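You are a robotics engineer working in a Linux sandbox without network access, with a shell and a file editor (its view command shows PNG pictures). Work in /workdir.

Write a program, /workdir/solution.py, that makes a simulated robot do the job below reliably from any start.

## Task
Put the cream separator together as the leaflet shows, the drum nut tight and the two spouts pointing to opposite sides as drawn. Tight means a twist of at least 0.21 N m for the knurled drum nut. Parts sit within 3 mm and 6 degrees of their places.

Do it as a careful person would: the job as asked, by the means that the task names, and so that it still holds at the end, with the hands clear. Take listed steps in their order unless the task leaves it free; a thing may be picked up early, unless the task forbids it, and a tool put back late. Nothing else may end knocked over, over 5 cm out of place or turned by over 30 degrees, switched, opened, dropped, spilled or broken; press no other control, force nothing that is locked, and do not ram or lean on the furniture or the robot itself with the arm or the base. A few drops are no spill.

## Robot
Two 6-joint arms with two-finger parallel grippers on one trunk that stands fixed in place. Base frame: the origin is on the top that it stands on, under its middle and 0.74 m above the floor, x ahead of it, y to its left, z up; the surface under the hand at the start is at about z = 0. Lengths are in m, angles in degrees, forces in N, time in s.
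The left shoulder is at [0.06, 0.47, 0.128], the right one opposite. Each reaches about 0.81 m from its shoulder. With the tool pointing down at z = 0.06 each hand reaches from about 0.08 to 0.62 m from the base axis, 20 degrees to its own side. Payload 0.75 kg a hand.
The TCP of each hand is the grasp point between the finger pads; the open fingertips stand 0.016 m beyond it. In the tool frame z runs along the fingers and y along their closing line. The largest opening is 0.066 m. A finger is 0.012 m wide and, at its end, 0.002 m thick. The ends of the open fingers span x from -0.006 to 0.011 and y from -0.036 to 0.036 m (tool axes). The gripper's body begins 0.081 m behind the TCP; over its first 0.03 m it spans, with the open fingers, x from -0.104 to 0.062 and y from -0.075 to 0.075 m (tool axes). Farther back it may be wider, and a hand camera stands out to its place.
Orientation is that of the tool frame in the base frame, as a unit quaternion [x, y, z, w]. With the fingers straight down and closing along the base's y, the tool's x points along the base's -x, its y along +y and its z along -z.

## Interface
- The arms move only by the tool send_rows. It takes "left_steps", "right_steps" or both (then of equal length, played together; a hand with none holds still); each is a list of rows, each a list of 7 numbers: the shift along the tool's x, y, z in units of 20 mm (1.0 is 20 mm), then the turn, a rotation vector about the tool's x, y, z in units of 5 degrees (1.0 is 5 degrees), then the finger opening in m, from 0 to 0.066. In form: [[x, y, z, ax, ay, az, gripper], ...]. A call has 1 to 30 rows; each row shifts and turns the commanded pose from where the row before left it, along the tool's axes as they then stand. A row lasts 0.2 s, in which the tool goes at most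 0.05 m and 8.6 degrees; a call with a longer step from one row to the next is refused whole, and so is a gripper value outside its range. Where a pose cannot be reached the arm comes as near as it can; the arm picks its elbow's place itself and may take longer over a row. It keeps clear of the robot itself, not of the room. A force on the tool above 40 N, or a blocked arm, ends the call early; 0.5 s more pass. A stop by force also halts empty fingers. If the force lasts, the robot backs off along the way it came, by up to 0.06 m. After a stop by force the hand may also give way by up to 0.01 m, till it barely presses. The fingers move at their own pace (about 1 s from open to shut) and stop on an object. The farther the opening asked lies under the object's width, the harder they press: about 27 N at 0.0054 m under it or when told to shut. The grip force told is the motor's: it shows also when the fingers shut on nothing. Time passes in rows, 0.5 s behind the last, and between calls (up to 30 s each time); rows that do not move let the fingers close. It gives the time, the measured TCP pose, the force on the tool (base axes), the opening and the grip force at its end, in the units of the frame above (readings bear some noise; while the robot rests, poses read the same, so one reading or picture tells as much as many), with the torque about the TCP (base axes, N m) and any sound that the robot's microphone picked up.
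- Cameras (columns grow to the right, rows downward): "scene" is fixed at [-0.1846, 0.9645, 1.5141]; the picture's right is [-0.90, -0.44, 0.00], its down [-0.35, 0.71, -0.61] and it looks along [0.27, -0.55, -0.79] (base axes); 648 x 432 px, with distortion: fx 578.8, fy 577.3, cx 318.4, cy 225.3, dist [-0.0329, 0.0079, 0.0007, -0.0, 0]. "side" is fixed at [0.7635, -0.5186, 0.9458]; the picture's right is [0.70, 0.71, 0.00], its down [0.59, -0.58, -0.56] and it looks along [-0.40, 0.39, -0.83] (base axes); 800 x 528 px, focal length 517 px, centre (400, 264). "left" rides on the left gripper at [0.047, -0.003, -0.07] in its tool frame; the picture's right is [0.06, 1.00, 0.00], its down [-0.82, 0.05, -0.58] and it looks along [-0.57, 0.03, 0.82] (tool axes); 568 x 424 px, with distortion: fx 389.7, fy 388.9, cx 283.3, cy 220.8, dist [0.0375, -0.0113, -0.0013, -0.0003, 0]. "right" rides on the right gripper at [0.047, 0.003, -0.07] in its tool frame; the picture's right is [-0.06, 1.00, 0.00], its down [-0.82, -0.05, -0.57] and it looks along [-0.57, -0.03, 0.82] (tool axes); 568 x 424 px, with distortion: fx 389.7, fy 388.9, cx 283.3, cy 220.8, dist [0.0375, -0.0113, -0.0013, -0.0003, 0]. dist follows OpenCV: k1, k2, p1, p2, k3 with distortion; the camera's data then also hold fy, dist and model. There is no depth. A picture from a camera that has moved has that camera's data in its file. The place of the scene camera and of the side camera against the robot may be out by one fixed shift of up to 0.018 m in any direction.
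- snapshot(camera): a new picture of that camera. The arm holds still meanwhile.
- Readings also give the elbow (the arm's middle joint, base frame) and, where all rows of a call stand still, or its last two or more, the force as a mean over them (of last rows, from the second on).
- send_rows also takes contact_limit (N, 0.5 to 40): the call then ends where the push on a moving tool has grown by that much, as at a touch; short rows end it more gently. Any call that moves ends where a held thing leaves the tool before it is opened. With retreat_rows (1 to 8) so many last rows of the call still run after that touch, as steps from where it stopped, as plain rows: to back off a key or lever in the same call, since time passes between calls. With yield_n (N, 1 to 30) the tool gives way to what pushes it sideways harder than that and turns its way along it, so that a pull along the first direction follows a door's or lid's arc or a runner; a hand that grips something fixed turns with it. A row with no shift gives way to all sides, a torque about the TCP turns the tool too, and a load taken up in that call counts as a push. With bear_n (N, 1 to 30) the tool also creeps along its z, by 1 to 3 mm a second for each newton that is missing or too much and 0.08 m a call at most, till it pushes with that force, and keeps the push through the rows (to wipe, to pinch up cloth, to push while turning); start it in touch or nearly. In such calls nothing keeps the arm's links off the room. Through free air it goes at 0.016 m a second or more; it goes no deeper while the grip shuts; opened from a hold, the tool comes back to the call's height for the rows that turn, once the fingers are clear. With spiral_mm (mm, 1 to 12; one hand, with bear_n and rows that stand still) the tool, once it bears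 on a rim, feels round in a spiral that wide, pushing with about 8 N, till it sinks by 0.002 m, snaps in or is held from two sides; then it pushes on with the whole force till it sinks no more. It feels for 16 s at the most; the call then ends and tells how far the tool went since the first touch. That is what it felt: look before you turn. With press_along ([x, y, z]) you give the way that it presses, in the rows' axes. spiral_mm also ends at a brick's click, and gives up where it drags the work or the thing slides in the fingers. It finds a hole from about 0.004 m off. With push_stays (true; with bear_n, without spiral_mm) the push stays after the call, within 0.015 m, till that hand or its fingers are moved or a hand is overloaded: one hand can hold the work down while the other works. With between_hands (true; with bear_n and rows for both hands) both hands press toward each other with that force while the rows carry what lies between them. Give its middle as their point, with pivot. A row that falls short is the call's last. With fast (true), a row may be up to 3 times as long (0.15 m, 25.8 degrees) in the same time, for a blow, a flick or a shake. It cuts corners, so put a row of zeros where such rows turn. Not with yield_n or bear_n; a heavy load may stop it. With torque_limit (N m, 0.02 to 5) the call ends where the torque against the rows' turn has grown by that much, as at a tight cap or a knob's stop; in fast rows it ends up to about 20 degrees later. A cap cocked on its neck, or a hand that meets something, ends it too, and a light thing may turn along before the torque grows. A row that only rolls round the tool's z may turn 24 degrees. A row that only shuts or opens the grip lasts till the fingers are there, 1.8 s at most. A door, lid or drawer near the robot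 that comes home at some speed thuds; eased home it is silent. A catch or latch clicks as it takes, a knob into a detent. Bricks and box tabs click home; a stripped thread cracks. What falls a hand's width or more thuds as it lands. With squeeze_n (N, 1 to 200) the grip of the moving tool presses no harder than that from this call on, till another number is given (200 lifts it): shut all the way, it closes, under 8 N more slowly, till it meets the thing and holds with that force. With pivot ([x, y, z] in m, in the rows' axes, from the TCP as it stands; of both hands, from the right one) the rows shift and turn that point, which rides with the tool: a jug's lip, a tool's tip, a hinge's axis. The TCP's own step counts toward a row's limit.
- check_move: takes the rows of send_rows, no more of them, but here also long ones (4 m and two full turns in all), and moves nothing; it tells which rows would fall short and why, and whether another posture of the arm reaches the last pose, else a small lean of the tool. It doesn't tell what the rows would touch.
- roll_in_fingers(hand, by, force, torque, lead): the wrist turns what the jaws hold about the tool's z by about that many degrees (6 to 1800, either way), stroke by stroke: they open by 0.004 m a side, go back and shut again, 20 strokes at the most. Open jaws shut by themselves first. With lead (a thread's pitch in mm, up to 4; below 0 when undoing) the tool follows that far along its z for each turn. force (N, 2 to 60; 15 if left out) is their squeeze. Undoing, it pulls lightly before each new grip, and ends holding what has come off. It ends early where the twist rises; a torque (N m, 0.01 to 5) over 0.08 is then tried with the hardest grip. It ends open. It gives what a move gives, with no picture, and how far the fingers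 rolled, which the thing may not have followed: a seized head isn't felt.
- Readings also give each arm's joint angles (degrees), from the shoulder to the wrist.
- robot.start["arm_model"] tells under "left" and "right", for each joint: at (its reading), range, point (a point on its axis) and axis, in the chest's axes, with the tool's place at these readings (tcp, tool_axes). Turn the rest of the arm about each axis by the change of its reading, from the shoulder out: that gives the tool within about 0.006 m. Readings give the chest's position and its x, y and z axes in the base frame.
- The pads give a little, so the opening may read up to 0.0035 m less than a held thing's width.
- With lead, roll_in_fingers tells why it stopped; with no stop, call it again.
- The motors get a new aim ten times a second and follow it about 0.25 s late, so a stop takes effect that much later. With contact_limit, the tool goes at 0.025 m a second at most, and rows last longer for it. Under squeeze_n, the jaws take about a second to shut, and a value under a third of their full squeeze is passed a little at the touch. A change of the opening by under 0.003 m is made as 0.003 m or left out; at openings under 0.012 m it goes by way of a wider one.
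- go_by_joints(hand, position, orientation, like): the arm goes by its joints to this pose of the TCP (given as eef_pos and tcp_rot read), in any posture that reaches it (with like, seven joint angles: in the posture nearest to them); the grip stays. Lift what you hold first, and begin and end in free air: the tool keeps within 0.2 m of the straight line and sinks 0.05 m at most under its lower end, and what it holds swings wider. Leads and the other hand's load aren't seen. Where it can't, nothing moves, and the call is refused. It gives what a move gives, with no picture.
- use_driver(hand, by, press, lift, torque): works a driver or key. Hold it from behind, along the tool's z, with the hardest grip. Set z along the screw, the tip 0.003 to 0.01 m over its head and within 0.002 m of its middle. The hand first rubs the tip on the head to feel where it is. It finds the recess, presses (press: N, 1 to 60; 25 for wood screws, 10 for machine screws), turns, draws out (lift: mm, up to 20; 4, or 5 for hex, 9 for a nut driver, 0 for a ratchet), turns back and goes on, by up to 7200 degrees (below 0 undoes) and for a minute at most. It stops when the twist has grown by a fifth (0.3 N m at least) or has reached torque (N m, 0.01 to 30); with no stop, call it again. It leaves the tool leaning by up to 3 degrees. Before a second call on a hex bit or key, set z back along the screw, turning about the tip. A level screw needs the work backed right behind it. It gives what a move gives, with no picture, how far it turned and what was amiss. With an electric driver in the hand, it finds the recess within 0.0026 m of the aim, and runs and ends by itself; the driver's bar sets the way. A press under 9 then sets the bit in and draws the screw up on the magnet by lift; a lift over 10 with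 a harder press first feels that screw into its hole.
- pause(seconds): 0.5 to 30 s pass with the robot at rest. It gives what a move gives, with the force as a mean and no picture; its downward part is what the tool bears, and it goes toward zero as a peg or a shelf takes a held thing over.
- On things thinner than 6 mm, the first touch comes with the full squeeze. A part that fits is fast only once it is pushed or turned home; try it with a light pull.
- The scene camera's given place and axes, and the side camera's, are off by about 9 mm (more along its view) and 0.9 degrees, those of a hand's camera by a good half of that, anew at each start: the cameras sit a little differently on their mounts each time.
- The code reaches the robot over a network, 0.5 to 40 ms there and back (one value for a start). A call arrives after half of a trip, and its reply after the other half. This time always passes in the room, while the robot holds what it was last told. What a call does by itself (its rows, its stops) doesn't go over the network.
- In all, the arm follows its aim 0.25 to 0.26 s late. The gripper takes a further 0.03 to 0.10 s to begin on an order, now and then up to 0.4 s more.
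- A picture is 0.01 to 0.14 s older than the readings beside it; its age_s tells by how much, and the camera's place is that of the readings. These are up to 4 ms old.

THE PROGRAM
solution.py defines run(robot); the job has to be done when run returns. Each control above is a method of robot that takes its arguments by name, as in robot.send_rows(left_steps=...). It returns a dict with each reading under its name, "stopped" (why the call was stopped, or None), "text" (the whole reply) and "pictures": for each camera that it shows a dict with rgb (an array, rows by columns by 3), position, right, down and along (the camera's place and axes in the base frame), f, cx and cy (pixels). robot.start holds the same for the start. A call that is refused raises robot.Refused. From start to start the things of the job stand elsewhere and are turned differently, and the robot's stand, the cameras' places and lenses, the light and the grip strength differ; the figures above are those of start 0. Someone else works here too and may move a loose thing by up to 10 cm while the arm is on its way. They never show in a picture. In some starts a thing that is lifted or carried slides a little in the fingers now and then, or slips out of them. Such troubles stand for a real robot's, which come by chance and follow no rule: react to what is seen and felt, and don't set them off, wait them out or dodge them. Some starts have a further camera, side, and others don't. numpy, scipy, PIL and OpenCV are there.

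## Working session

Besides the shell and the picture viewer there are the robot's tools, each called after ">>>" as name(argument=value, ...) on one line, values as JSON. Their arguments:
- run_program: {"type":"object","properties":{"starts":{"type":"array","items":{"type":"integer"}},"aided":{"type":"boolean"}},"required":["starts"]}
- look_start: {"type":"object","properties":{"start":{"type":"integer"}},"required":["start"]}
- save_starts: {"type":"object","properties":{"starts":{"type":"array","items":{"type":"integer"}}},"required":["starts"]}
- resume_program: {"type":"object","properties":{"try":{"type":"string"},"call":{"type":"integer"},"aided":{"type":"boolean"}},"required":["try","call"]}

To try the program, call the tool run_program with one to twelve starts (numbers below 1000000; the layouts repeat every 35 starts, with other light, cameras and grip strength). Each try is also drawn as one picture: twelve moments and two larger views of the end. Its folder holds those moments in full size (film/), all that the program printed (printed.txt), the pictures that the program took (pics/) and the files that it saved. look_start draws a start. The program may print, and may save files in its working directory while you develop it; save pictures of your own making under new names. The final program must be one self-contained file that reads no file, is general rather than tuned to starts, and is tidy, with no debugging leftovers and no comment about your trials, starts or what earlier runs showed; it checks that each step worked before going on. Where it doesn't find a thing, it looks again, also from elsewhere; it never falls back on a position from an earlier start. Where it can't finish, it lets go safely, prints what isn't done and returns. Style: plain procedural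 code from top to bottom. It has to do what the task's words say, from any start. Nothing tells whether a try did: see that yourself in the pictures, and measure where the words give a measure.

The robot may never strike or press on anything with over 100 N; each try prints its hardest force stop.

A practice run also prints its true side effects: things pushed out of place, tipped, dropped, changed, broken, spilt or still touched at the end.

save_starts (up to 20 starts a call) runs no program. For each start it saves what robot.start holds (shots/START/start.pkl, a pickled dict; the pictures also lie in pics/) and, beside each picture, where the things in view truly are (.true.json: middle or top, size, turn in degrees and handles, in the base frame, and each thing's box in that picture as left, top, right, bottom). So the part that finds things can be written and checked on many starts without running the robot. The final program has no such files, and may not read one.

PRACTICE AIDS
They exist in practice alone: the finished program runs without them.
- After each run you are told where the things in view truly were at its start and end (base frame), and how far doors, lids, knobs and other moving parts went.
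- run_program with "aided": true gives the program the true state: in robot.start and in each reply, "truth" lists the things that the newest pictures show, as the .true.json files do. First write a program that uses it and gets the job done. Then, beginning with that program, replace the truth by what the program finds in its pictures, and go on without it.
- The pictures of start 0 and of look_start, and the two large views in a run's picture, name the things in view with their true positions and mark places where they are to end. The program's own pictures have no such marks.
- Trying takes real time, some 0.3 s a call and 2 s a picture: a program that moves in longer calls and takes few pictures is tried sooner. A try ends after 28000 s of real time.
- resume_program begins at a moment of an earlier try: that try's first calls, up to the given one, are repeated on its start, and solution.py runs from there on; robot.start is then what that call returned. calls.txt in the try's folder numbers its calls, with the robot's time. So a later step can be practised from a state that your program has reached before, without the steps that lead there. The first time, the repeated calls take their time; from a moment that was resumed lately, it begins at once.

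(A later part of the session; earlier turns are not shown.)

```bash
cd /workdir; sed -n 1,380p src/70_handling.py
```

```text
# ---------------------------------------------------------------------------------------------
# Handling the parts

def part(name, mate, seat, entry, tips, width, opening, squeeze, wall=0.0, drop=0.0, yaw=None, stroke=0.0,
         feel=False):
    """A step of the leaflet. The part is centred on its mate and ends at the height seat; entry
    above that it begins to be guided, and drop above that it is let go. The fingertips take it
    at the height tips of the part: across its middle, or by its wall at this radius. It ends
    turned by yaw against the base, and the hand has to be able to turn it by stroke there.
    With feel, its mate stands firmly enough to feel on it for the way in."""
    return Record(**locals())


STEPS = [
    part("bottom", "base", 67, 13, tips=50, width=14, opening=40, squeeze=200, stroke=90 * DEG, feel=True),
    part("seal", "bottom", 88, 3.5, tips=2.5, width=3.7, opening=16, squeeze=8, wall=28.1, drop=4.8),
    part("distributor", "bottom", 91, 76, tips=44, width=20.2, opening=44, squeeze=20, feel=True),
    *[part("disc", "distributor", 95 + 3.5 * k, 37.5 - 3.5 * k, tips=-5.5, width=51, opening=64, squeeze=14,
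           drop=8.5 - 0.2 * k, feel=True) for k in range(8)],
    part("top disc", "distributor", 123, 9, tips=17, width=27.6, opening=46, squeeze=20, feel=True),
    part("hood", "bottom", 92, 18, tips=56, width=36.2, opening=54, squeeze=25, feel=True),
    part("nut", "hood", 154.4, 12.6, tips=6, width=32, opening=48, squeeze=200, drop=8.6, stroke=100 * DEG),
    part("skim spout", "base", 65, 7, tips=57.5, width=7.6, opening=24, squeeze=200, wall=47.3, yaw=90 * DEG),
    part("cream spout", "skim spout", 125, 7, tips=43.5, width=7.6, opening=24, squeeze=200, wall=47.3,
         yaw=-90 * DEG),
    part("chamber", "cream spout", 171, 7, tips=22, width=4.2, opening=22, squeeze=200, wall=49),
    part("float", "chamber", 183, 8, tips=15, width=16, opening=34, squeeze=15),
    part("bowl", "chamber", 203, 7, tips=48, width=3.7, opening=24, squeeze=200, wall=84.1),
    part("tap", "bowl", 213, 18.5, tips=70, width=22, opening=44, squeeze=200),
]
TIGHT = 0.21                           # N m
WRIST_FRICTION = 0.05                  # N m, which the twist's reading has on top
PITCH = 1.5
CLEAR = 14.0                           # how much higher the fingers leave a part than they come to it


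def mate_of(w, step):
    return next(thing for thing in [w.base] + w.stack if thing.name == step.mate)


def seat_of(w, step, yaw, height=0.0):
    """The pose of a part at this height above its place."""
    return frame([*mate_of(w, step).pose[:2, 3], step.seat + height], turn(yaw * Z))


def hover_height(w, step):
    """How far above its place a part is clear of the machine."""
    reach = SHAPES[step.name].radius + 10
    top = max(thing.pose[2, 3] + z for thing in [w.base] + w.stack for r, z in thing.shape.profile if r < reach)
    return max(top - step.seat, step.entry) + 22


def grip_on(step, yaw, tilt, side):
    """The tool's pose in the frame of the part. Tilted fingers meet it a little behind their
    tips. On the seal the hand leans outward, to clear the drum's stem."""
    axes = turn(-5 * DEG * side * (step.name == "seal") * X) @ pointing(0, tilt)
    tips = np.array([(6 if step.wall else 3) * np.sin(tilt), side * step.wall, step.tips])
    return frame(rotation=turn(yaw * Z)) @ frame(tips - axes @ TIPS, axes)


def rise_of(step, thing=None):
    """From how far above the fingers come down on a part."""
    aslant = 0.0 if thing is None else np.sin(lean_of(thing.pose))
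    return SHAPES[step.name].height - step.tips + 10 + 20 * aslant


def shortfall(step, thing):
    """By how much what a part lies on keeps the fingertips from going as low as they should."""
    ground = lowest(thing.shape, thing.pose)
    return max(ground - carry(thing.pose, Z * step.tips)[2], 0) if ground < 10 else 0.0


def strain(arm, poses):
    """A cost for how near these poses are to the arm's limits."""
    path = [joints_for(arm, pose) for pose in poses]
    if any(q is None or joint_room(arm, q) < 4 * DEG for q in path):
        return np.inf
    _, _, elbow, roll, bend, spin = np.array(path).T / DEG
    return np.max(np.maximum(52 - elbow, 0) ** 2 / 100 + np.maximum(28 - bend, 0) ** 2 / 100
                  + (roll / 70) ** 2 + (spin / 120) ** 2)


def crowding(w, arm, poses, openings, *but):
    """A cost for how near the hand comes to things at these poses and openings."""
    cloud = np.vstack([hand_points(opening, False) for opening in openings])
    gap = room(w, arm, [joints_for(arm, pose) for pose in poses], cloud, *but).min()
    return (16 / gap) ** 2 if gap > 2 else np.inf


def taking(arm, step, thing, yaw, tilt, side):
    """A way to take a part. It costs more the more the hand leans, above all along its closing line."""
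    grip = grip_on(step, yaw, tilt, side)
    poses = [raised(thing.pose @ grip, shortfall(step, thing) + height)
             for height in (0, max(rise_of(step, thing), 35))]
    lean, slope = np.pi - lean_of(poses[0]), poses[0][2, 1]
    cost = strain(arm, poses) + (lean / (34 * DEG)) ** 2 + (tilt / (34 * DEG)) ** 2 + (slope / 0.1) ** 2
    return Record(arm=arm, yaw=yaw, tilt=tilt, grip=grip, poses=poses, cost=cost, crowding=None)


def placing(w, arm, step, yaw, tilt, side):
    """A way to put a part in its place."""
    hover = max(hover_height(w, step), step.drop + rise_of(step) + CLEAR)
    poses = [seat_of(w, step, swing, height) @ grip_on(step, yaw, tilt, side)
             for swing in {-step.stroke / 2, 0, step.stroke / 2} for height in (step.drop, hover)]
    return Record(yaw=yaw, poses=poses, cost=strain(arm, poses), crowding=None)


def cheapest_plan(w, step, thing, options):
    """A plan from the best of these pairs of a way to take a part and a way to place it, if any."""
    best = (np.inf, None, None)
    for cost, pick, place in sorted([(pick.cost + place.cost + 0.5 * (pick.arm is not w.working), pick, place)
                                     for pick, place in options], key=lambda option: option[0]):
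        if cost >= best[0]:
            break
        if pick.crowding is None:
            fingers = carry(pick.poses[0], hand_points(step.opening, False))
            own = gaps_to(thing, np.vstack([fingers, fingers + 10 * Z])).min()
            pick.crowding = crowding(w, pick.arm, pick.poses, (step.opening, step.width), thing) if own > 1 else np.inf
        if place.crowding is None:
            place.crowding = crowding(w, pick.arm, place.poses, [step.width + 9], thing)
        best = min(best, (cost + pick.crowding + place.crowding, pick, place), key=lambda option: option[0])
    cost, pick, place = best
    return pick and Record(step=step, thing=thing, arm=pick.arm, tilt=pick.tilt, grip=pick.grip, cost=cost, tries=0,
                           aside=not place.poses, place_yaw=place.yaw, seat_yaw=place.yaw - pick.yaw)


def plan_step(w, step, thing):
    """The hand and the grip that suit both taking a part and putting it in its place."""
    options = []
    for arm in w.arms.values():
        yaws = bearing_of(arm, w.base.pose[:3, 3]) + span(70, 10) * DEG
        for tilt, side in grid(np.arange(0, 50, 7) * DEG, (-1, 1) if step.wall else [0]):
            places = [placing(w, arm, step, yaw, tilt, side) for yaw in yaws]
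            if step.yaw is None:
                picks = [taking(arm, step, thing, yaw, tilt, side)
                         for yaw in span(180, 90 if thing.turned else 15) * DEG]
                options += [(pick, place) for pick in picks for place in places]
            else:
                options += [(taking(arm, step, thing, place.yaw - step.yaw - yaw_of(w.base.pose), tilt, side), place)
                            for place in places]
    return None if shortfall(step, thing) > 2.5 else cheapest_plan(w, step, thing, options)


def plan_aside(w, thing):
    """The hand and the grip that suit taking a part to another spot, if possible so as to stand it up."""
    step, options = next(step for step in STEPS if step.name == thing.name), []
    for tilt, side in grid(span(91, 7) * DEG, (-1, 1) if step.wall else [0]):
        over_table = carry(grip_on(step, 0, tilt, side), hand_points(0, False))[:, 2].min() + thing.shape.rest
        anywhere = Record(yaw=0.0, poses=[], cost=20.0 * (over_table < 8 or abs(tilt) > 65 * DEG), crowding=0.0)
        options += [(taking(arm, step, thing, yaw, tilt, side), anywhere)
                    for arm in w.arms.values() for yaw in span(180, 15) * DEG]
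    return cheapest_plan(w, step, thing, options)


def read_yaw(w, thing, view=None):
    """Finds which way a spout points, with further pictures if this one does not show it."""
    if view and find_yaw(w, thing, [view]):
        return
    arm = take_turn(w, min(w.arms.values(), key=lambda arm: length(thing.pose[:3, 3] - SHOULDER[arm.hand])))
    for swing in np.array([0, 60, -60]) * DEG:
        view = study(w, look_closely(w, arm, thing, bearing_of(arm, thing.pose[:3, 3]) + swing, 0, back=90), thing)
        if find_yaw(w, thing, [view]):
            return
    raise Mishap(f"the channel of the {thing.name} is not seen")


def next_plan(w, step):
    """How to get on with a step: by fetching a part for it, or else by first standing that part, or
    one that is in its way, at another spot."""
    def laid_out():
        return [thing for thing in present(w) if thing.state in ("standing", "loose") and thing.name != "holder"]

    if step.name in missing(w):
        find_again(w, step.name, 3 if any(thing.name == step.name for thing in laid_out()) else 30)
    parts = sorted([thing for thing in laid_out() if thing.name == step.name],
                   key=lambda thing: (thing.state != "loose", thing.misses, -min(thing.hits, 1.5), thing.pose[0, 3]))
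    if not parts:
        raise Mishap(f"the {step.name} is not found")
    for thing in parts:
        if step.yaw is not None and not thing.turned:
            read_yaw(w, thing)
        plan = plan_step(w, step, thing) or (thing.state == "loose" and plan_aside(w, thing))
        if plan:
            return plan
    for thing in sorted(laid_out(), key=lambda thing: length((thing.pose - parts[0].pose)[:2, 3]))[1:4]:
        without = Record(**{**vars(w), "things": present(w, thing)})
        plan = plan_step(without, step, parts[0]) and plan_aside(w, thing)
        if plan:
            return plan
    plan = plan_aside(w, parts[0])
    if not plan:
        raise Mishap(f"the {step.name} is out of reach")
    return plan


def measure_anew(w, view, thing):
    """Studies a close view of a thing. Tells whether the thing is there."""
    sighting = sighting_of(study(w, view, thing), thing)
    if thing.state == "loose":
        fit = locate(view, thing.shape, thing.pose, 5, present(w, thing))
        if convincing(view, thing.shape, fit, 0.45):
            thing.pose = aligned(thing.pose, fit.pose)
        return convincing(view, thing.shape, fit, 0.45)
    if sighting and sighting.trust < 0.3:
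        former = make_thing(thing.name, thing.pose.copy(), "gone")
        for other in w.views[:-1]:
            if sighting_of(other, thing):
                sighting_of(other, thing).thing = former
        calibrate(w, 3)
    return sighting is not None


def grip_spread(arm, shift, spin):
    """The covariance of a hold that is unsure by a shift at the fingertips and a turn about them."""
    lever = np.eye(6)
    lever[:3, 3:] = np.cross(np.eye(3), arm.hold[:3, 3] - TIPS).T
    return lever @ spread(shift, spin) @ lever.T


def gripping(arm, step):
    """Whether the fingers have closed on something as wide as the part."""
    return max(step.width - 4.5, 0.45) < arm.width < step.width + 5


def pick_up(w, plan):
    """Fetches a part by this plan."""
    arm, step, thing, w.plan = take_turn(w, plan.arm), plan.step, plan.thing, plan
    if w.measured is not arm and not plan.aside:
        measure_anew(w, look_closely(w, arm, mate_of(w, step), plan.place_yaw, plan.tilt), mate_of(w, step))
        w.measured = arm
    (x, y, z), yaw = -(thing.pose @ plan.grip)[:3, 0], yaw_of(thing.pose)
    view = look_closely(w, arm, thing, np.arctan2(y, x), max(np.arcsin(z), 0))
    if not measure_anew(w, view, thing):
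        forget(w, thing)
        study(w, view)
        raise Mishap(f"the {step.name} is not where it was")
    if step.yaw is not None and find_yaw(w, thing, [view]) and abs(wrap(yaw_of(thing.pose) - yaw)) > 8 * DEG:
        raise Mishap(f"the {step.name} has been turned")
    arm.opening = step.opening
    travel(w, arm, run_up(arm, thing.pose @ plan.grip, TIPS, shortfall(step, thing) + rise_of(step, thing)))
    if not measure_anew(w, snapshot(w, arm), thing):
        thing.misses += 1
        raise Mishap(f"the {step.name} is not where it was")
    pose = raised(thing.pose @ plan.grip, shortfall(step, thing))
    glide(w, arm, pose, 5)
    if tool_pose(arm)[2, 3] > pose[2, 3] + 7:
        raise Mishap(f"the fingers came down on the {step.name}")
    settle(w, arm, pose, TIPS, 1.0, 1.0 + shortfall(step, thing), 3)
    if shortfall(step, thing) > 2.5:
        press_down(w, arm, rows=5, bear_n=2)
    hold = invert(tool_pose(arm)) @ thing.pose
    set_fingers(w, arm, 0, step.squeeze)
    if not gripping(arm, step):
        raise Mishap(f"the fingers did not get the {step.name}")
    forget(w, thing)
    arm.held = make_thing(step.name, thing.pose.copy(), "held")
    arm.hold = moved(hold, Y * (invert(plan.grip) - hold)[1, 3])
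    arm.unsure = grip_spread(arm, 0.6, np.array([3 if step.wall else 1, 1.5, 1]) * DEG)
    w.things.append(arm.held)
    lift(w, arm, step, 28)


def over_machine(w, arm):
    return length((tool_pose(arm) @ arm.hold - w.base.pose)[:2, 3]) < 20


def lift(w, arm, step, height):
    """Lifts the held part straight up; over the machine, until it is clear of it."""
    if over_machine(w, arm):
        height = hover_height(w, step) - height_above(arm, step)
    rise(w, arm, tool_pose(arm), height)


def measure_hold(w, arm, step, view):
    """Refines how the part sits in the hand, from a view of either hand. Tells whether it shows."""
    thing, tool = arm.held, tool_pose(arm)
    form, expected, others = thing.shape, tool @ arm.hold, present(w, arm.held)
    fit = locate(view, form, expected, 3, others)
    if not convincing(view, form, fit, 0.85):
        sideways = span(8 if step.wall else 0, 4)
        swung = [tool @ turned_about(arm.hold, TIPS, swing) for swing in grid(sideways, span(28, 4), sideways) * DEG]
        fit = best_fit(view, form, fit, swung, sight_shifts(view, expected, 7, 7), others)
    if not convincing(view, form, fit, 0.45):
        return False
    thing.pose, sighting = fit.pose, make_sighting(view, thing, fit)
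    study(w, view, None if w.plan.aside else mate_of(w, step))
    camera, weight = invert(tool_pose(arm)) @ view.pose, sighting.weight
    if view.arm is not arm:
        weight = loosened(weight, sighting.pose[:3, 3], 0.5, 0.025)
    seen, axes = camera @ sighting.pose, np.kron(np.eye(2), camera[:3, :3])
    weight = axes @ weight @ axes.T
    gap = np.r_[(seen - arm.hold)[:3, 3], np.cross(arm.hold[:3, 2], seen[:3, 2])]
    slid = grip_spread(arm, np.array([4, 0.4, 4]), np.array([10, 10, 10] if step.wall else [3, 10, 3]) * DEG)
    for unsure in (arm.unsure + grip_spread(arm, 0.2, 0.3 * DEG), arm.unsure + slid):
        gain = np.linalg.solve(np.eye(6) + weight @ unsure, weight)
        if gap @ gain @ gap < 20:
            break
    change = unsure @ gain @ gap
    arm.hold, arm.unsure = moved(arm.hold, change[:3], change[3:]), unsure - unsure @ gain @ unsure
    thing.pose = tool_pose(arm) @ arm.hold
    return True


def look_from_aside(w, arm, step):
    """Has the other hand look at the held part over its mate. That also shows how the drum
    bottom's square hub is turned."""
    other, thing, hub = other_arm(w, arm), arm.held, step.name == "bottom"
    try:
        for swing in np.array([0, 30, -30] if hub else [0]) * DEG:
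            view = look_closely(w, other, thing, bearing_of(other, thing.pose[:3, 3]) + swing, 56 * DEG, 0.1,
                                0 if hub else 70)
            seen, before = measure_hold(w, arm, step, view), yaw_of(thing.pose)
            if seen and hub and find_yaw(w, thing, [view]):
                arm.hold = invert(tool_pose(arm)) @ thing.pose
                square = yaw_of(w.base.pose)
                turned = w.plan.seat_yaw + yaw_of(thing.pose) - before
                w.plan.seat_yaw = square + np.round((turned - square) / (90 * DEG)) * 90 * DEG
                break
    except Mishap:
        pass
    park(w, other)


def holding_at(w, arm, step, height):
    """The tool's pose that has the held part upright at this height above its place."""
    return seat_of(w, step, w.plan.seat_yaw, height) @ invert(arm.hold)


def height_above(arm, step):
    """How far the held part is above its place."""
    return carry(tool_pose(arm), arm.hold[:3, 3])[2] - step.seat


def count_as_fallen(w, arm, step):
    """The seal hangs aslant in the fingers and is carried so. Takes for its hold the level pose
    that it will fall into about its lowest point."""
    lowest = carry(arm.hold, step.wall * unit(local(arm.hold, TIPS) * [1, 1, 0]))
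    arm.hold = turned_about(arm.hold, lowest, np.cross(arm.hold[:3, 2], w.plan.grip[2, :3]))


def hold_at(w, arm, step, pose):
    """Brings the held part to a pose in free air and measures how it sits in the hand."""
    for _ in range(3):
        travel(w, arm, pose @ invert(arm.hold))
        if not measure_hold(w, arm, step, snapshot(w, arm)):
            raise Mishap(f"the {step.name} is not seen in the hand")
        if step.name == "seal":
            return count_as_fallen(w, arm, step)
        if lean_of(invert(pose) @ arm.held.pose) < 2 * DEG:
            return


def bring(w, arm, step):
    """Brings the held part to just above where it begins to be guided."""
    hover = hover_height(w, step)
    hold_at(w, arm, step, seat_of(w, step, w.plan.seat_yaw, hover))
    if step.name == "bottom" or (w.plan.tries > 1 and step.name != "seal"):
        look_from_aside(w, arm, step)
    over, entry = holding_at(w, arm, step, hover - 3), holding_at(w, arm, step, step.entry + 3)
    start = run_up(arm, entry, arm.hold[:3, 3], 9)
    drive(w, arm, straight_path(arm, tool_pose(arm), over, 5) + straight_path(arm, over, start, 10)
          + straight_path(arm, start, entry, 3.5))
    settle(w, arm, entry, arm.hold[:3, 3], 0.5, 2.0)


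def lower(w, arm, start, way):
    """Lowers the arm's aim by so much from this pose."""
    drive(w, arm, straight_path(arm, start, raised(start, -way), 3.5 + way / 12), False)


def press_down(w, arm, rows, **options):
    """Lets the hand sink until it bears lightly on what is under it."""
    send_poses(w, arm, [arm.command] * rows, press_along=(-tool_pose(arm)[2, :3]).tolist(), **options)


def put_in(w, arm, step):
    """Lowers the part in short stages, so that it does not press hard where it catches, and feels
    for the way in where it does. Tells whether it gets down."""
```

```bash
cd /workdir; sed -n 381,675p src/70_handling.py; cat src/90_main.py
```

```text
    end, aim = step.drop or -1.5, holding_at(w, arm, step, step.entry + 3)
    presses = [dict(rows=5, bear_n=2)] + [dict(rows=2, bear_n=5, spiral_mm=3)] * step.feel
    for stop in [stop for stop in (*(step.entry - np.array([4.5, 11, 17.5])), 6) if stop > end + 2.5] + [end]:
        way, enough = height_above(arm, step) - stop, max(stop, 0) + (3.5 if stop == step.drop else 2.3)
        if way > 1.5:
            lower(w, arm, aim, way)
            aim = raised(aim, -way)
        for options in presses:
            if height_above(arm, step) > enough:
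                press_down(w, arm, **options)
                aim = frame(tool_pose(arm)[:3, 3], aim[:3, :3])
        if height_above(arm, step) > enough:
            return False
    if step.name in ("bottom", "tap"):
        measure_hold(w, arm, step, snapshot(w, arm))
    return height_above(arm, step) < max(step.drop, 0) + 4


def swing(w, arm, step, grip, height, start, end):
    """Turns the hand about the machine's axis from one angle to another, the way that the thread
    leads from this height."""
    angles = start + (end - start) * eased(int(abs(end - start) / (7.8 * DEG) + 2.2))
    path = [joints_for(arm, seat_of(w, step, w.plan.seat_yaw + angle,
                                    height + PITCH * (angle - start) / (360 * DEG)) @ grip) for angle in angles]
    if any(q is None for q in path):
        raise Mishap("a turn is out of reach")
    drive(w, arm, path, arm.opening > 0)


def turn_nut(w, arm, step, height, stages):
    """One stroke on the nut, in so many stages. Gives the highest twist that is felt after one."""
    angles, twist = np.linspace(step.stroke / 2, -step.stroke / 2, stages + 1), 0.0
    set_fingers(w, arm, 0, step.squeeze)
    for start, end in zip(angles, angles[1:]):
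        swing(w, arm, step, w.plan.grip, height + PITCH * (start - angles[0]) / (360 * DEG), start, end)
        twist = max(twist, (-arm.twist - WRIST_FRICTION) / np.cos(w.plan.tilt))
        if twist > 1.4 * TIGHT:
            break
    set_fingers(w, arm, step.opening)
    renew_aim(w, arm)
    swing(w, arm, step, w.plan.grip, height - 0.5, end, angles[0])
    return twist


def screw_down(w, arm, step, nut):
    """Turns the nut on, stroke by stroke, until it sits on the hood and is tight. The fingers
    slip over its knurl before they can harm the thread."""
    def around(height):
        return seat_of(w, step, w.plan.seat_yaw + step.stroke / 2, height) @ w.plan.grip

    heights, twists, arm.opening = [nut.pose[2, 3] - step.seat], [0.0], step.opening
    travel(w, arm, around(heights[0] + rise_of(step)))
    glide(w, arm, around(heights[0]), 5)
    while max(twists) < 1.4 * TIGHT and sum(twist > 1.05 * TIGHT for twist in twists) < 3:
        settle(w, arm, around(heights[-1]), TIPS, 1.8, 1.5, 3)
        heights.append(measure_height(w, arm, step, nut, heights[-1]))
        if len(heights) > 9 and heights[-1] > heights[-9] - 1:
            w.placed = None if heights[-1] > step.drop else nut
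            raise Mishap("the nut does not get tight")
        stuck = len(heights) > 5 and heights[-1] > heights[-5] - 0.6
        twists.append(turn_nut(w, arm, step, heights[-1], 14 if heights[-1] < 0.9 or stuck else 1))
    height = measure_height(w, arm, step, nut, heights[-1])
    glide(w, arm, around(height + rise_of(step) + CLEAR), 7)
    if height > 2.5:
        raise Mishap("the nut is tight before it is down")
    nut.pose, nut.state = seat_of(w, step, 0, height), "seated"


def measure_height(w, arm, step, thing, height):
    """How far the part between the open fingers is above its place."""
    view, thing.pose = snapshot(w, arm), seat_of(w, step, w.plan.seat_yaw, height)
    study(w, view)
    fit = locate(view, thing.shape, thing.pose, 3)
    if not convincing(view, thing.shape, fit, 0.45):
        if height > step.drop:
            forget(w, thing)
            w.placed = None
        raise Mishap(f"the {step.name} is not seen")
    thing.pose = aligned(thing.pose, fit.pose)
    return fit.pose[2, 3] - step.seat


def let_go(w, arm, step):
    """Opens the fingers and lifts them off the part."""
    thing, pose = arm.held, tool_pose(arm)
    thing.pose, thing.state, arm.held = pose @ arm.hold, "loose", None
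    set_fingers(w, arm, min(step.width + (9 if step.wall else 14), WIDE))
    rise(w, arm, pose, rise_of(step) + CLEAR, True)
    return thing


def extent(thing):
    """How far from its origin a thing, or the rack under it, may take up the table."""
    form = thing.shape
    return (form.radius + 66 * ("spout" in thing.name) + 30 * ("disc" in thing.name or thing.name == "peg")
            + form.height * np.sin(lean_of(thing.pose)))


def free_spots(w, thing):
    """Where a part can be stood, each with a cost: on a bare peg for a disc, else on the table."""
    if "disc" in thing.name:
        return [(0.0, peg.pose[:3, 3] + Z * thing.shape.rest) for peg in w.fixtures
                if peg.name == "peg" and not any(overlap(peg, other) for other in present(w, thing))]
    spots = CELLS[(CELLS[:, 0] < w.leaflet.pose[0, 3] - 130) & (length(CELLS - MIDDLE) < 330)] * [1, 1, 0]
    gaps = np.min([length((spots - other.pose[:3, 3])[:, :2]) - extent(other)
                   for other in present(w, thing) + w.fixtures], axis=0) - extent(w.plan.thing)
    costs = (50 / np.maximum(gaps, 1)) ** 2 + (length(spots - MIDDLE) / 150) ** 2
    return [(costs[index], spots[index]) for index in np.argsort(costs)[:25] if gaps[index] > 8]


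def put_down(w, arm):
    """Sets the held part down at a free spot: upright if the grip allows it, else as it lay, and a
    spout turned the way that it is to point."""
    step, ways = w.plan.step, []
    lying = frame(rotation=w.plan.thing.pose[:3, :3])
    for awkward, stance in ((0, frame()), (40, raised(lying, -lowest(arm.held.shape, lying)))):
        for cost, spot in free_spots(w, arm.held):
            for yaw in span(180, 20) * DEG:
                pose = frame(spot, turn(yaw * Z)) @ stance @ invert(arm.hold)
                askew = 0.0 if step.yaw is None else wrap(yaw - step.yaw) / (20 * DEG)
                ways.append((arm, awkward + cost + askew ** 2, [raised(pose, rise_of(step) + CLEAR), pose, pose]))
    spot = easiest(w, ways, step.width + 14)[1][-1] @ arm.hold
    hold_at(w, arm, step, raised(spot, 35))
    glide(w, arm, raised(spot @ invert(arm.hold), 3), 5)
    press_down(w, arm, rows=5, bear_n=2)
    thing = let_go(w, arm, step)
    thing.pose, thing.turned = spot, step.yaw is not None


def look_at_seat(w, arm, step, thing, swing=0.0):
    """Measures a part that was let go on the machine. Gives a sighting if it is seen there."""
    form, others = thing.shape, present(w, thing)
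    seat = thing.pose = seat_of(w, step, w.plan.seat_yaw)
    view = look_closely(w, arm, thing, w.plan.place_yaw + swing, min(w.plan.tilt, 20 * DEG))
    study(w, view, mate_of(w, step))
    fit, w.measured = locate(view, form, seat, 3, others), arm
    if not convincing(view, form, fit, 0.6):
        poses = [moved(seat, height * Z, (x * DEG, y * DEG, 0))
                 for x, y, height in grid(span(24, 6), span(24, 6), np.arange(0, step.entry + 8, 10))]
        fit = best_fit(view, form, fit, poses, sight_shifts(view, seat, 8, 6), others)
    if not convincing(view, form, fit, 0.45) or (step.name == "disc" and fit.pose[2, 3] < step.seat - 2.3):
        return None
    thing.pose = aligned(seat, fit.pose)
    return make_sighting(view, thing, fit)


def astray(w, step, thing):
    """By what angle a spout points beside where the leaflet wants it."""
    return wrap(yaw_of(thing.pose) - yaw_of(w.base.pose) - step.yaw)


def in_place(w, step, thing):
    """Whether a part is on its seat."""
    miss = (thing.pose - seat_of(w, step, 0))[:3, 3]
    if step.name == "seal":
        return length(miss[:2]) < 1.1 and lean_of(thing.pose) < 2.5 * DEG
    return length(miss[:2]) < 3 and abs(miss[2]) < 2.5 and lean_of(thing.pose) < 4 * DEG


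def easiest(w, ways, opening, *but):
    """Of these ways, each an arm, a cost and the poses that it passes, the arm and poses that suit
    best. The last pose is the one that touches a part."""
    best = (np.inf, None, None)
    for arm, cost, poses in ways:
        cost += strain(arm, poses)
        if cost < best[0]:
            best = min(best, (cost + crowding(w, arm, poses[:-1], [opening], *but), arm, poses), key=lambda way: way[0])
    if best[1] is None:
        raise Mishap("a part cannot be put right")
    return take_turn(w, best[1]), best[2]


def push_to_middle(w, step, thing):
    """Pushes the seal off the step that it rides on, with the slanted back of a finger."""
    x, y = (thing.pose - seat_of(w, step, 0))[:2, 3]
    outside, ways = 39 + np.hypot(x, y), []
    for tilt, side, askew in grid((35 * DEG, 42 * DEG, 49 * DEG), (-1, 1), span(30, 15) * DEG):
        axes, yaw = pointing(0, tilt), np.arctan2(y, x) - side * 90 * DEG + askew
        poses = [seat_of(w, step, yaw) @ frame([0, side * radius, height] - axes @ (12.4, -side * 9.3, -2), axes)
                 for radius, height in ((outside, 24), (outside, 4), (27.5, 4))]
        ways += [(arm, (askew / (12 * DEG)) ** 2, poses) for arm in w.arms.values()]
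    arm, (over, beside, inside) = easiest(w, ways, 0, thing)
    set_fingers(w, arm, 0, 10)
    travel(w, arm, over)
    glide(w, arm, beside, 6)
    glide(w, arm, inside, 3, False)
    glide(w, arm, beside, 6, False)
    glide(w, arm, over, 6)
    park(w, arm)


def point_spout(w, step, thing):
    """Looks along a spout's channel and, while it points astray, leads it round between the fingers."""
    for _ in range(6):
        before, ways = thing.pose.copy(), []
        for tilt, askew in grid(np.arange(35, 66, 10) * DEG, span(20, 20) * DEG):
            axes = pointing(np.pi + askew, tilt)
            poses = [before @ frame([97, 0, thing.shape.box[0, 2] + 2] - axes @ (TIPS + back * Z), axes)
                     for back in (110, 45, 0, 0)]
            ways += [(arm, (askew / (12 * DEG)) ** 2, poses) for arm in w.arms.values()]
        arm, (far, near, astride, _) = easiest(w, ways, WIDE, thing)
        arm.opening = WIDE
        travel(w, arm, far)
        read_yaw(w, thing, study(w, snapshot(w, arm)))
        if abs(astray(w, step, thing)) < 2.5 * DEG:
            return
        found, spin = wrap(yaw_of(thing.pose) - yaw_of(before)), -np.clip(astray(w, step, thing), -15 * DEG, 15 * DEG)
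        if abs(found) < 15 * DEG and arm is w.working:
            travel(w, arm, turned_about(near, before[:3, 3], found * Z))
            glide(w, arm, turned_about(astride, before[:3, 3], found * Z), 6)
            set_fingers(w, arm, 21 if abs(astride[:3, 1] @ before[:3, 0]) < 0.1 else 27, 10)
            glide(w, arm, turned_about(astride, before[:3, 3], (found + spin) * Z), 2, False)
            set_fingers(w, arm, WIDE)
            glide(w, arm, turned_about(near, before[:3, 3], (found + spin) * Z), 8)
            thing.pose = moved(thing.pose, spin=spin * Z)
    raise Mishap(f"the {step.name} points astray")


def check_seat(w, step, thing):
    """Looks at a part that was let go, from another side too if it seems out of its place."""
    for swing in np.array([0, 0, 0, 0, 0] if step.name == "seal" else [0, 40]) * DEG:
        sighting = look_at_seat(w, w.working, step, thing, swing)
        view = w.views[-1]
        if sighting and step.yaw is not None:
            read_yaw(w, thing, view)
        if sighting and in_place(w, step, thing):
            thing.pose, thing.state = frame(thing.pose[:3, 3], turn(yaw_of(thing.pose) * Z)), "seated"
            view.sightings.append(sighting)
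            calibrate(w)
            if step.yaw is not None and abs(astray(w, step, thing)) > 3.5 * DEG:
                point_spout(w, step, thing)
            return
        if sighting and step.name == "seal":
            push_to_middle(w, step, thing)
    thing.turned, w.placed = step.yaw is not None, None
    if not sighting:
        forget(w, thing)
    raise Mishap(f"the {step.name} does not sit in its place")


def back_off(w):
    """After a mishap, lifts the working hand clear, with its part if it still has one. A part that
    has slipped out over the machine is looked for in its place first."""
    arm, step = w.working, w.plan.step
    if arm.held and not gripping(arm, step):
        arm.held.pose = tool_pose(arm) @ arm.hold
        if over_machine(w, arm) and not w.plan.aside:
            w.placed = arm.held
        else:
            forget(w, arm.held)
            arm.held = None
    if arm.held and arm.held is w.placed:
        let_go(w, arm, step)
    elif arm.held:
        lift(w, arm, step, 10)
    elif arm.opening < WIDE:
        set_fingers(w, arm, max(arm.opening, step.opening))
        rise(w, arm, tool_pose(arm), rise_of(step))


def fetch(w, step):
    """Gets a part for this step into a hand. One that has not gone in at three tries is taken anew."""
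    for _ in range(4):
        if not w.working.held:
            pick_up(w, next_plan(w, step))
        if not w.plan.aside and w.plan.tries < 3:
            return w.working
        put_down(w, w.working)
    raise Mishap(f"the {step.name} cannot be taken the right way")


def set_in(w, step):
    """Fetches a part and lets it go in its place, the nut at the start of its thread."""
    arm = fetch(w, step)
    w.plan.tries += 1
    bring(w, arm, step)
    if not put_in(w, arm, step):
        raise Mishap(f"the {step.name} does not go in")
    w.placed = arm.held
    if step.name == "nut":
        swing(w, arm, step, invert(arm.hold), height_above(arm, step) - 0.5, 0, -step.stroke / 2)
    let_go(w, arm, step)


def do_step(w, step):
    """Puts a part in its place and checks that it sits there."""
    if not w.placed:
        set_in(w, step)
    if step.name == "nut":
        screw_down(w, w.working, step, w.placed)
    else:
        check_seat(w, step, w.placed)
    w.stack.append(w.placed)
    w.placed = None
    forget_pictures(w)


# ---------------------------------------------------------------------------------------------
# The job

def wake(robot):
    fixtures = [make_thing("pole", frame())] + [make_thing("arm foot", frame(place * [1, 1, 0]))
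                                                for place in SHOULDER.values()]
    w = Record(robot=robot, arms={hand: make_arm(hand) for hand in HANDS}, working=None, things=[], views=[],
               fixtures=fixtures, floor=100.0, base=None, leaflet=None, last_seen={}, stack=[], plan=None,
               placed=None, measured=None)
    take_reading(w, robot.start)
    for hand, arm in w.arms.items():
        arm.command = read_pose(robot.start, hand)
        find_mount(arm, robot.start["pictures"][hand])
    return w


def persist(w, action, step):
    """Does something for a step of the leaflet, beginning anew after each mishap."""
    for attempt in range(10):
        try:
            if attempt and w.plan:
                back_off(w)
            return action(w, step)
        except Mishap as mishap:
            reason = str(mishap)
    raise Mishap(reason)


def check_spout(w, step):
    point_spout(w, step, next(thing for thing in w.stack if thing.name == step.name))


def clear_hands(w):
    """Sets down what a hand still holds and takes the hands aside."""
    arm = w.working
    for action in (lambda: w.plan and back_off(w), lambda: arm.held and put_down(w, arm), lambda: park(w, arm)):
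        try:
            action()
        except Mishap as mishap:
            print(f"The {arm.hand} hand may not be clear: {mishap}.")


def run(robot):
    w = wake(robot)
    try:
        survey(w)
        for step in STEPS[len(w.stack):]:
            persist(w, do_step, step)
        for step in STEPS[:]:
            if step.yaw is not None:
                persist(w, check_spout, step)
        print("The cream separator is put together.")
    except Mishap as mishap:
        undone = dict.fromkeys(step.name for step in STEPS[len(w.stack):]) or ["the way the spouts point"]
        print(f"Stopped, since {mishap}. Not done: {', '.join(undone)}.")
    if w.working:
        clear_hands(w)
```

```bash
cd /workdir; cat dev/ed.py; cat dev/t11.py; cat dev/build.sh; cat dev/e3.py; cat dev/e5.py; ls runs | tail -30
```

```text
def sub(f,a,b):
    f='/workdir/'+f; s=open(f).read(); assert s.count(a)==1,(f,s.count(a),a); open(f,'w').write(s.replace(a,b))
def redo(f,name,text):
    import re
    f='/workdir/'+f; s=open(f).read(); m=re.search(r'^def '+name+r'\(.*?(?=^\S|\Z)',s[:],re.S|re.M)
    a=s.index('def '+name+'(') if s.startswith('def '+name+'(') else s.index('\ndef '+name+'(')+1
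    m=re.search(r'\n\n\n(?=\S)',s[a:]); b=a+m.start() if m else len(s.rstrip('\n'))
    open(f,'w').write(s[:a]+text.strip('\n')+s[b:] if text.strip() else s[:a-3]+s[b:])
"""Replays the first in-hand measurement after each pick."""
import sys; sys.path.insert(0,'/workdir/dev')
from logs import *
import logs
names=sys.argv[1].split(','); got={}
_ms=make_sighting
def make_s(view,thing,fit):
    if thing.state=='held': got['fit']=fit
    return _ms(view,thing,fit)
logs.make_sighting=make_s; logs.study=lambda *a: None
ims=[]
for run in sys.argv[2:]:
    run=os.path.basename(run); L={l['n']:l for l in pickle.load(open(f'/workdir/runs/{run}/log.pkl','rb'))}
    for f in sorted(glob.glob(f'/workdir/runs/{run}/ck/*_hold*.pkl')):
        n=int(os.path.basename(f)[:4]); w=load(f); arm=w.working; step=w.plan.step
        if step.name not in names and names!=['all']: continue
        vars(w.plan).setdefault('aside',False); m=n+1
        while m in L and L[m]['name']!='snapshot' and not (L[m]['r'] or {}).get('stopped'): take_reading(w,L[m]['r']) if L[m]['r'] else 0; m+=1
        if m not in L or L[m]['name']!='snapshot': continue
        pic=dict(L[m]['r']['pictures'][arm.hand],rgb=cv2.imread(f'/workdir/runs/{run}/vw/{m:04d}.png')[:,:,::-1].copy())
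        v=hand_view(arm,pic); b=arm.hold.copy(); t=time.time(); ok=measure_hold(w,arm,step,v); fit=got.get('fit')
        print(run[-11:],m,step.name,'tilt',round(w.plan.tilt/DEG),'NOT SEEN' if not ok else f'q{fit.quality:.2f} n{len(fit.pixels)} {(arm.hold-b)[:3,3].round(1)} {(turn_between(b,arm.hold)/DEG).round(1)} res {(fit.unbiased-arm.held.pose)[:3,3].round(1)}',f'{time.time()-t:.1f}s')
        if ok and os.environ.get('SHOW') and f'{run[-2:]}:{m}' in os.environ['SHOW'].split(): ims.append(draw(v,[(visible_edges(v,arm.held.shape,arm.held.pose)[0][:0,:2],''),(project(v,visible_edges(v,arm.held.shape,arm.held.pose)[0]),f'{m}')],mask=False))
if ims:
    while len(ims)%3: ims.append(ims[0]*0)
    cv2.imwrite('/workdir/dev/v/a.png',np.vstack([np.hstack(ims[i:i+3]) for i in range(0,len(ims),3)]))
#!/bin/bash
# usage: dev/build.sh "dict(stop='done1', resume='...')" [extra.py]
cd /workdir; (cat src/*.py; echo; echo "_CFG = ${1:-dict()}"; cat $2 dev/harness.py) > solution.py; python -m py_compile solution.py
def persist(w, action, step):
    for attempt in range(_CFG.get('tries', 5)):
        try:
            if attempt and w.plan:
                _save(w, 'mishap'); back_off(w)
            return action(w, step)
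        except Mishap as mishap:
            reason = str(mishap)
            if 'not found' in reason: break
    _save(w, 'giveup')
    raise Mishap(reason)
_search = search
def search(w, found, unseen, limit): _search(w, found, unseen, limit if not w.floor == 0 else min(limit, _CFG.get('views', 8)))
# deliberate drops, to practise the recovery
_rng = np.random.default_rng(int(''.join(c for c in __import__('os').getcwd().split('start')[-1] if c.isdigit()) or 0))
mate_of = lambda w, step: w.base
hover_height = lambda w, step: max({'bottom': 80, 'seal': 167, 'distributor': 167, 'disc': 167, 'top disc': 167, 'hood': 167, 'nut': 167, 'skim spout': 168, 'cream spout': 168, 'chamber': 178, 'float': 190, 'bowl': 209, 'tap': 231}[step.name] - step.seat, step.entry) + 22
_search = search
def search(w, found, unseen, limit): _search(w, found, unseen, limit if not w.floor == 0 else min(limit, 4))
def experiment(robot):
    w = wake(robot); survey(w); import time; t0 = time.time()
    for k in _CFG['drop']:
        if time.time() - t0 > _CFG.get('wall', 1800): break
        step = STEPS[k]; _stepped(w, step); stage = 0
        for attempt in range(4):
            try:
                if attempt: _save(w, 'mishap'); back_off(w)
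                arm = fetch(w, step)
                if stage == 0:
                    if arm.lost: renew_aim(w, arm)
                    path = clear_way(w, arm, true_joints(arm), joints_for(arm, holding_at(w, arm, step, hover_height(w, step))))
                    n = int(_rng.integers(2, max(4, len(path) * 0.7))); opening = arm.width + 5
                    send = w.robot.send_rows
                    def once(**k):
                        key = arm.hand + '_steps'; rows = k[key][:n + 2]; rows[n][6] = rows[n + 1][6] = min(opening, 66) / 1000
                        del w.robot.send_rows; r = dict(send(**{key: rows})); r['stopped'] = 'DROPPED'; return r
                    w.robot.send_rows = once; stage = 1
                    try: drive(w, arm, path)
                    except Mishap: pass
                    _note('FALLEN drop', step.name, 'row', n, 'of', len(path), (tool_pose(arm) @ arm.hold)[:3, 3].round())
                    arm.held.pose = tool_pose(arm) @ arm.hold; forget(w, arm.held); arm.held = None; arm.opening = step.opening
                    raise Mishap('dropped')
                hold_at(w, arm, step, seat_of(w, step, w.plan.seat_yaw, hover_height(w, step)))
                _note('FALLEN recovered', step.name, w.plan.thing.state, w.plan.thing.pose[:3, 3].round()); put_down(w, arm)
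                t = w.things[-1]; ok = measure_anew(w, look_closely(w, arm, t, bearing_of(arm, t.pose[:3, 3]), 0), t); _note('FALLEN stands', ok, _pose(t.pose))
                if ok and lean_of(t.pose) < 4 * DEG: t.state, t.hits, t.pose = 'standing', 1.5, frame([*t.pose[:2, 3], t.shape.rest if 'disc' in t.name else 0], turn(yaw_of(t.pose) * Z))
                if 'disc' in t.name: w.fixtures = [f for f in w.fixtures if not overlap(f, t)]
                if t.name == 'seal': t.state = 'loose'
                break
            except Mishap as m:
                if 'not found' in str(m) or 'out of reach' in str(m): break
        if w.working.held: break
        _save(w, f'drop{k}'); forget_pictures(w)
019_start5
019_start6
019_start7
019_start8
019_start9
020_start11
020_start12
020_start14
020_start15
020_start17
020_start19
020_start20
020_start21
020_start22
020_start23
020_start24
020_start26
021_start17
022_start27
022_start28
022_start29
022_start31
022_start32
022_start33
022_start34
022_start36
022_start37
022_start38
022_start39
022_start40
```

```bash
cd /workdir; cat dev/harness.py 2>/dev/null || ls dev
```

```text
# ===== practice harness (not part of the final program) =====
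import pickle as _pickle, time as _time, traceback as _tb, os as _os, json as _json
np.set_printoptions(precision=2, suppress=True, linewidth=220)
_CFG = globals().get('_CFG', {})
_CFG.update(_CFG.get('per', {}).get(int(''.join(c for c in _os.environ.get('LAY', _os.getcwd().split('start')[-1]) if c.isdigit()) or -1), {}))
class _Stop(BaseException): pass
_T0 = _time.time()
class _Logged:
    def __init__(s, robot, n=0):
        s._r = robot; s.start = robot.start; s.Refused = robot.Refused; s.n = n; s.t = robot.start.get('t', 0)
        s.log = [dict(n=n, name='start', args={}, r=s._strip(robot.start))]; s.last = robot.start
    def _strip(s, r):
        r = dict(r); r['pictures'] = {k: {a: b for a, b in v.items() if a != 'rgb'} for k, v in (r.get('pictures') or {}).items()}; return r
    def __getattr__(s, name):
        f = getattr(s._r, name)
        def call(**k):
            if _time.time() - _T0 > _CFG.get('limit', 11500): raise _Stop
            s.n += 1
            try: r = f(**k)
            except Exception as e:
                s.log.append(dict(n=s.n, name=name, args=k, r=None, err=str(e))); _note('REFUSED', name, str(e)[:200]); raise
            s.t = r.get('t', s.t); s.log.append(dict(n=s.n, name=name, args=k, r=s._strip(r)))
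            if 't' in r: s.last = r
            head = r.get('text', '').split('t: ')[0].strip()
            if r.get('stopped') or (head and name != 'snapshot'): _note('  reply', name, (head or r['stopped'])[:300])
            for line in r.get('text', '').split('\n'):
                if 'sound' in line.lower(): _note('  SOUND', line[:200])
            return r
        return call
    def save(s): _pickle.dump(s.log, open('log.pkl', 'wb'))
_R = None; _W = None
def _note(*a):
    open('notes.txt', 'a').write(f'{_R.n if _R else 0} {_R.t if _R else 0:.0f} ' + ' '.join(str(round(float(x), 2)) if isinstance(x, (float, np.floating)) else str(x) for x in a) + '\n')
def _wrap(name, after=None, before=None):
    if name not in globals(): return
    f = globals()[name]
    def g(*a, **k):
        b = before(*a, **k) if before else None
        r = f(*a, **k)
        if after: after(r, b, *a, **k)
        return r
    globals()[name] = g
def _pose(p): return f'{p[:3, 3]} lean {np.array([p[0, 2], p[1, 2]]) / DEG}'
def _overlay(w, view, extra=()):
    im = view.rgb[:, :, ::-1].copy()
    items = [(s.thing.shape, view.pose @ s.pose, f'{s.thing.name} {s.trust:.1f}', (0, 255, 0), s.thing) for s in view.sightings] + list(extra)
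    for form, pose, label, col, th in items:
        px = project(view, visible_edges(view, form, pose, present(w, th) if th is not None else ())[0])
        for u in (px + .5).astype(int): im[u[1], u[0]] = col
        if len(px): u = tuple(px.mean(0).astype(int).tolist()); cv2.putText(im, label, (u[0] - 30, u[1]), 0, .4, (0, 0, 0), 3); cv2.putText(im, label, (u[0] - 30, u[1]), 0, .4, (0, 255, 255), 1)
    _os.makedirs('ov', exist_ok=True); cv2.imwrite(f'ov/{view.n:04d}.jpg', im, [1, 88])
def _snap(view, b, w, arm):
    view.n, view.width = _R.n, arm.width; _os.makedirs('vw', exist_ok=True); cv2.imwrite(f'vw/{view.n:04d}.png', view.rgb[:, :, ::-1]); _overlay(w, view)
def _study(r, b, w, view, *a):
    _note('  view', view.n, view.arm.hand, 'play', view.play / DEG, ' '.join(f'{s.thing.name}:{s.trust:.2f}' + ('' if s.thing.state != 'seated' else str(((view.pose @ s.pose) - s.thing.pose)[:3, 3].round(1))) for s in view.sightings), 'missed', [t.name for t in present(w) if t.misses])
    _overlay(w, view)
def _held(ok, b, w, arm, step, view):
    if not ok: _note('  held NOT SEEN', view.arm.hand); return
    fit = _FIT; view.held = (step.name, invert(view.pose) @ arm.held.pose)
    _note('  held', view.arm.hand, 'q %.2f share %.2f' % (fit.quality, fit.share), 'change', (arm.hold - b)[:3, 3], turn_between(b, arm.hold) / DEG, 'fit-hold', (view.pose @ _SIGHT.pose - arm.held.pose)[:3, 3], 'lean', arm.held.pose[:2, 2] / DEG, 'w', arm.width)
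    _overlay(w, view, [(arm.held.shape, arm.held.pose, 'held', (255, 0, 255), arm.held)])
def _settle(r, b, w, arm, pose, point, *a):
    _note('  settle', _R.n - b[0], 'first', b[1], 'end', carry(tool_pose(arm), point) - carry(pose, point), turn_between(pose, tool_pose(arm)) / DEG)
def _plan(p, b, w, step, thing, options):
    _note('PLAN', step.name, thing.state, thing.pose[:3, 3].round(), 'lean', round(lean_of(thing.pose) / DEG), p and (p.arm.hand, 'ASIDE' * p.aside, 'tilt', round(p.tilt / DEG), 'place', round(p.place_yaw / DEG), 'cost', round(float(p.cost), 1)), 'cpu', _time.process_time() - b)
def _save(w, tag):
    d = Record(**{**vars(w), 'robot': None}); keep = [(v, dict(vars(v))) for v in w.views]; forget_pictures(w)
    _os.makedirs('ck', exist_ok=True); _pickle.dump((_R.n, d), open(f'ck/{_R.n:04d}_{tag}.pkl'.replace(' ', ''), 'wb'))
    for v, k in keep: vars(v).update(k)
    _note('CHECKPOINT', tag, 'cpu', round(_time.process_time()), _time.strftime('%H:%M:%S'), 'MB', __import__('resource').getrusage(0).ru_maxrss // 1024); _R.save()
    if tag == _CFG.get('stop'): raise _Stop
def _surveyed(r, b, w):
    _note('SURVEY', len(w.views), 'missing', missing(w), '|'.join(f'{t.name} {t.pose[:2, 3].round()} h{t.hits:.1f}' + (f' yaw {yaw_of(t.pose) / DEG:.0f}' if t.turned else '') for t in present(w)), 'leaflet', w.fixtures[-1].pose[:2, 3].round(), round(np.arctan2(-w.fixtures[-1].pose[0, 1], w.fixtures[-1].pose[1, 1]) / DEG))
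    _save(w, 'survey')
def _seat(s, b, w, arm, step, thing, *a):
    _note('SEAT', step.name, bool(s) and round(_FIT.quality, 2), step.seat, _pose(moved(thing.pose, -w.base.pose[:3, 3])), 'mate', (mate_of(w, step).pose - w.base.pose)[:2, 3]); _overlay(w, w.views[-1], [(thing.shape, thing.pose, '', (255, 0, 255), thing)])
_wrap('snapshot', _snap); _wrap('study', _study); _wrap('survey', _surveyed); _wrap('look_at_seat', _seat); _wrap('push_to_middle', lambda *a: _note('  pushed'))
def _made(s, b, view, thing, fit):
    global _FIT, _SIGHT
    if thing.state in ('held', 'loose'): _FIT, _SIGHT = fit, s
_wrap('make_sighting', _made)
_wrap('turn_nut', lambda r, b, w, arm, step, h, n: _note('  NUT', h, n, 'twist', r))
_wrap('point_spout', lambda r, b, w, step, t: _note('  POINTED', step.name, yaw_of(t.pose) / DEG))
_wrap('clear_way', lambda r, b, *a: _time.process_time() - b > 1.5 and _note('  slow way', len(r), _time.process_time() - b), lambda *a: _time.process_time())
_wrap('put_down', lambda r, b, w, arm: _note('  PUT DOWN', w.things[-1].name, w.things[-1].pose[:3, 3].round()))
_wrap('fallen_fits', lambda r, b, w, v, name: _note('  FALLEN?', name, v.n, len(r), *[f'{f.pose[:3, 3].round()} {f.pose[:3, 2]} q{f.quality:.2f}' for f in r[:1]], 'cpu', _time.process_time() - b), lambda *a: _time.process_time())
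def _fallen(r, b, w, v, name):
    t = w.things[-1]
    if len(w.things) > b and t.state == 'loose': _note('  FALLEN', name, _pose(t.pose), 'axis', t.pose[:3, 2], 'low', lowest(t.shape, t.pose)); _overlay(w, w.views[-1], [(t.shape, t.pose, 'fallen', (255, 0, 255), t)])
_wrap('sight_fallen', _fallen, lambda w, *a: len(w.things))
_wrap('measure_hold', _held, lambda w, arm, *a: arm.hold.copy())
_wrap('find_yaw', lambda r, b, w, thing, views: _note('  yaw', thing.name, r, b / DEG, '->', yaw_of(thing.pose) / DEG), lambda w, thing, views: yaw_of(thing.pose))
_wrap('press_down', lambda r, b, w, arm, **k: _state(arm, _STEP, f'press {k}') if arm.held and not w.plan.aside else _note('  state press', carry(tool_pose(arm), TIPS)))
def _stepped(w, step, *a):
    global _STEP; _STEP = step
_wrap('settle', _settle, lambda w, arm, pose, point, *a: (_R.n, carry(tool_pose(arm), point) - carry(pose, point)))
_wrap('cheapest_plan', _plan, lambda *a: _time.process_time())
_wrap('set_fingers', lambda r, b, w, arm, *a: _note('  fingers', a, 'width', arm.width, 'force', _R.last[arm.hand + '_grip_force']))
def _state(arm, step, tag):
    p = tool_pose(arm) @ arm.hold
    _note('  state', tag, (p - seat_of(_W, step, 0))[:3, 3], 'yaw', yaw_of(p) / DEG, 'lean', p[:2, 2] / DEG, 'F', _R.last[arm.hand + '_force'], 'M', _R.last[arm.hand + '_moment'], 'w', arm.width)
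_wrap('lower', lambda r, b, w, arm, start, way: _state(arm, _STEP, f'lower {way:.1f}'))
_wrap('pick_up', lambda r, b, w, step: _save(w, f'hold{len(w.stack)}'))
_wrap('do_step', lambda r, b, w, *a: _save(w, f'done{len(w.stack)}'), _stepped)
_wrap('bring', lambda r, b, w, *a: _save(w, f'entry{len(w.stack)}'))
def _swung(r, b, w, arm, step, grip, height, start, end):
    want = seat_of(w, step, w.plan.seat_yaw + end, height + PITCH * (end - start) / (360 * DEG)) @ grip
    _note('  swing', round(start / DEG), round(end / DEG), r, 'twist', arm.twist, 'F', _R.last[arm.hand + '_force'], 'M', _R.last[arm.hand + '_moment'], 'w', arm.width, 'lag', turn_between(want, tool_pose(arm)) / DEG, (tool_pose(arm) - want)[:3, 3])
_wrap('swing', _swung)
_wrap('measure_height', lambda r, b, w, arm, step, thing, h: (_note('  height', h, '->', r, _pose(moved(thing.pose, -w.base.pose[:3, 3]))), _overlay(w, w.views[-1], [(thing.shape, thing.pose, '', (255, 0, 255), thing)])))
_mishap_init = lambda s, *a: (_note('MISHAP', *a), Exception.__init__(s, *a))[1]
Mishap.__init__ = _mishap_init
def _load(robot):
    n, w = _pickle.load(open(_CFG['resume'], 'rb')); w.robot = robot; robot.n = n
    for t in w.things + w.fixtures: t.shape = SHAPES[t.name]
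    vars(w).setdefault('last_seen', {}); vars(w).setdefault('leaflet', [t for t in w.fixtures if t.name == 'leaflet'][0]); vars(w).setdefault('placed', None)
    for h, a in w.arms.items():
        for k, v in vars(make_arm(h)).items(): vars(a).setdefault(k, v)
    return w
if 'only' in _CFG:
    class _Steps(list):
        def __getitem__(s, k): return [list(s)[i] for i in _CFG['only']][k] if isinstance(k, slice) else list(s)[k]
    STEPS = _Steps(STEPS)
def _woke(w, *a):
    global _W; _W = w
if _CFG.get('resume'): wake = _load; survey = lambda w: None
_wrap('wake', _woke)
_run = run
def run(robot):
    global _R
    _R = robot = _Logged(robot)
    try: globals().get('experiment', _run)(robot)
    except _Stop: pass
    except Exception: print(_tb.format_exc()[-700:]); _note(_tb.format_exc())
    finally:
        if _W is not None: _CFG['stop'] = None; _save(_W, 'end')
        print('calls', robot.n, 't', robot.t, 'cpu', round(_time.process_time()), 'steps', _W and len(_W.stack))
```

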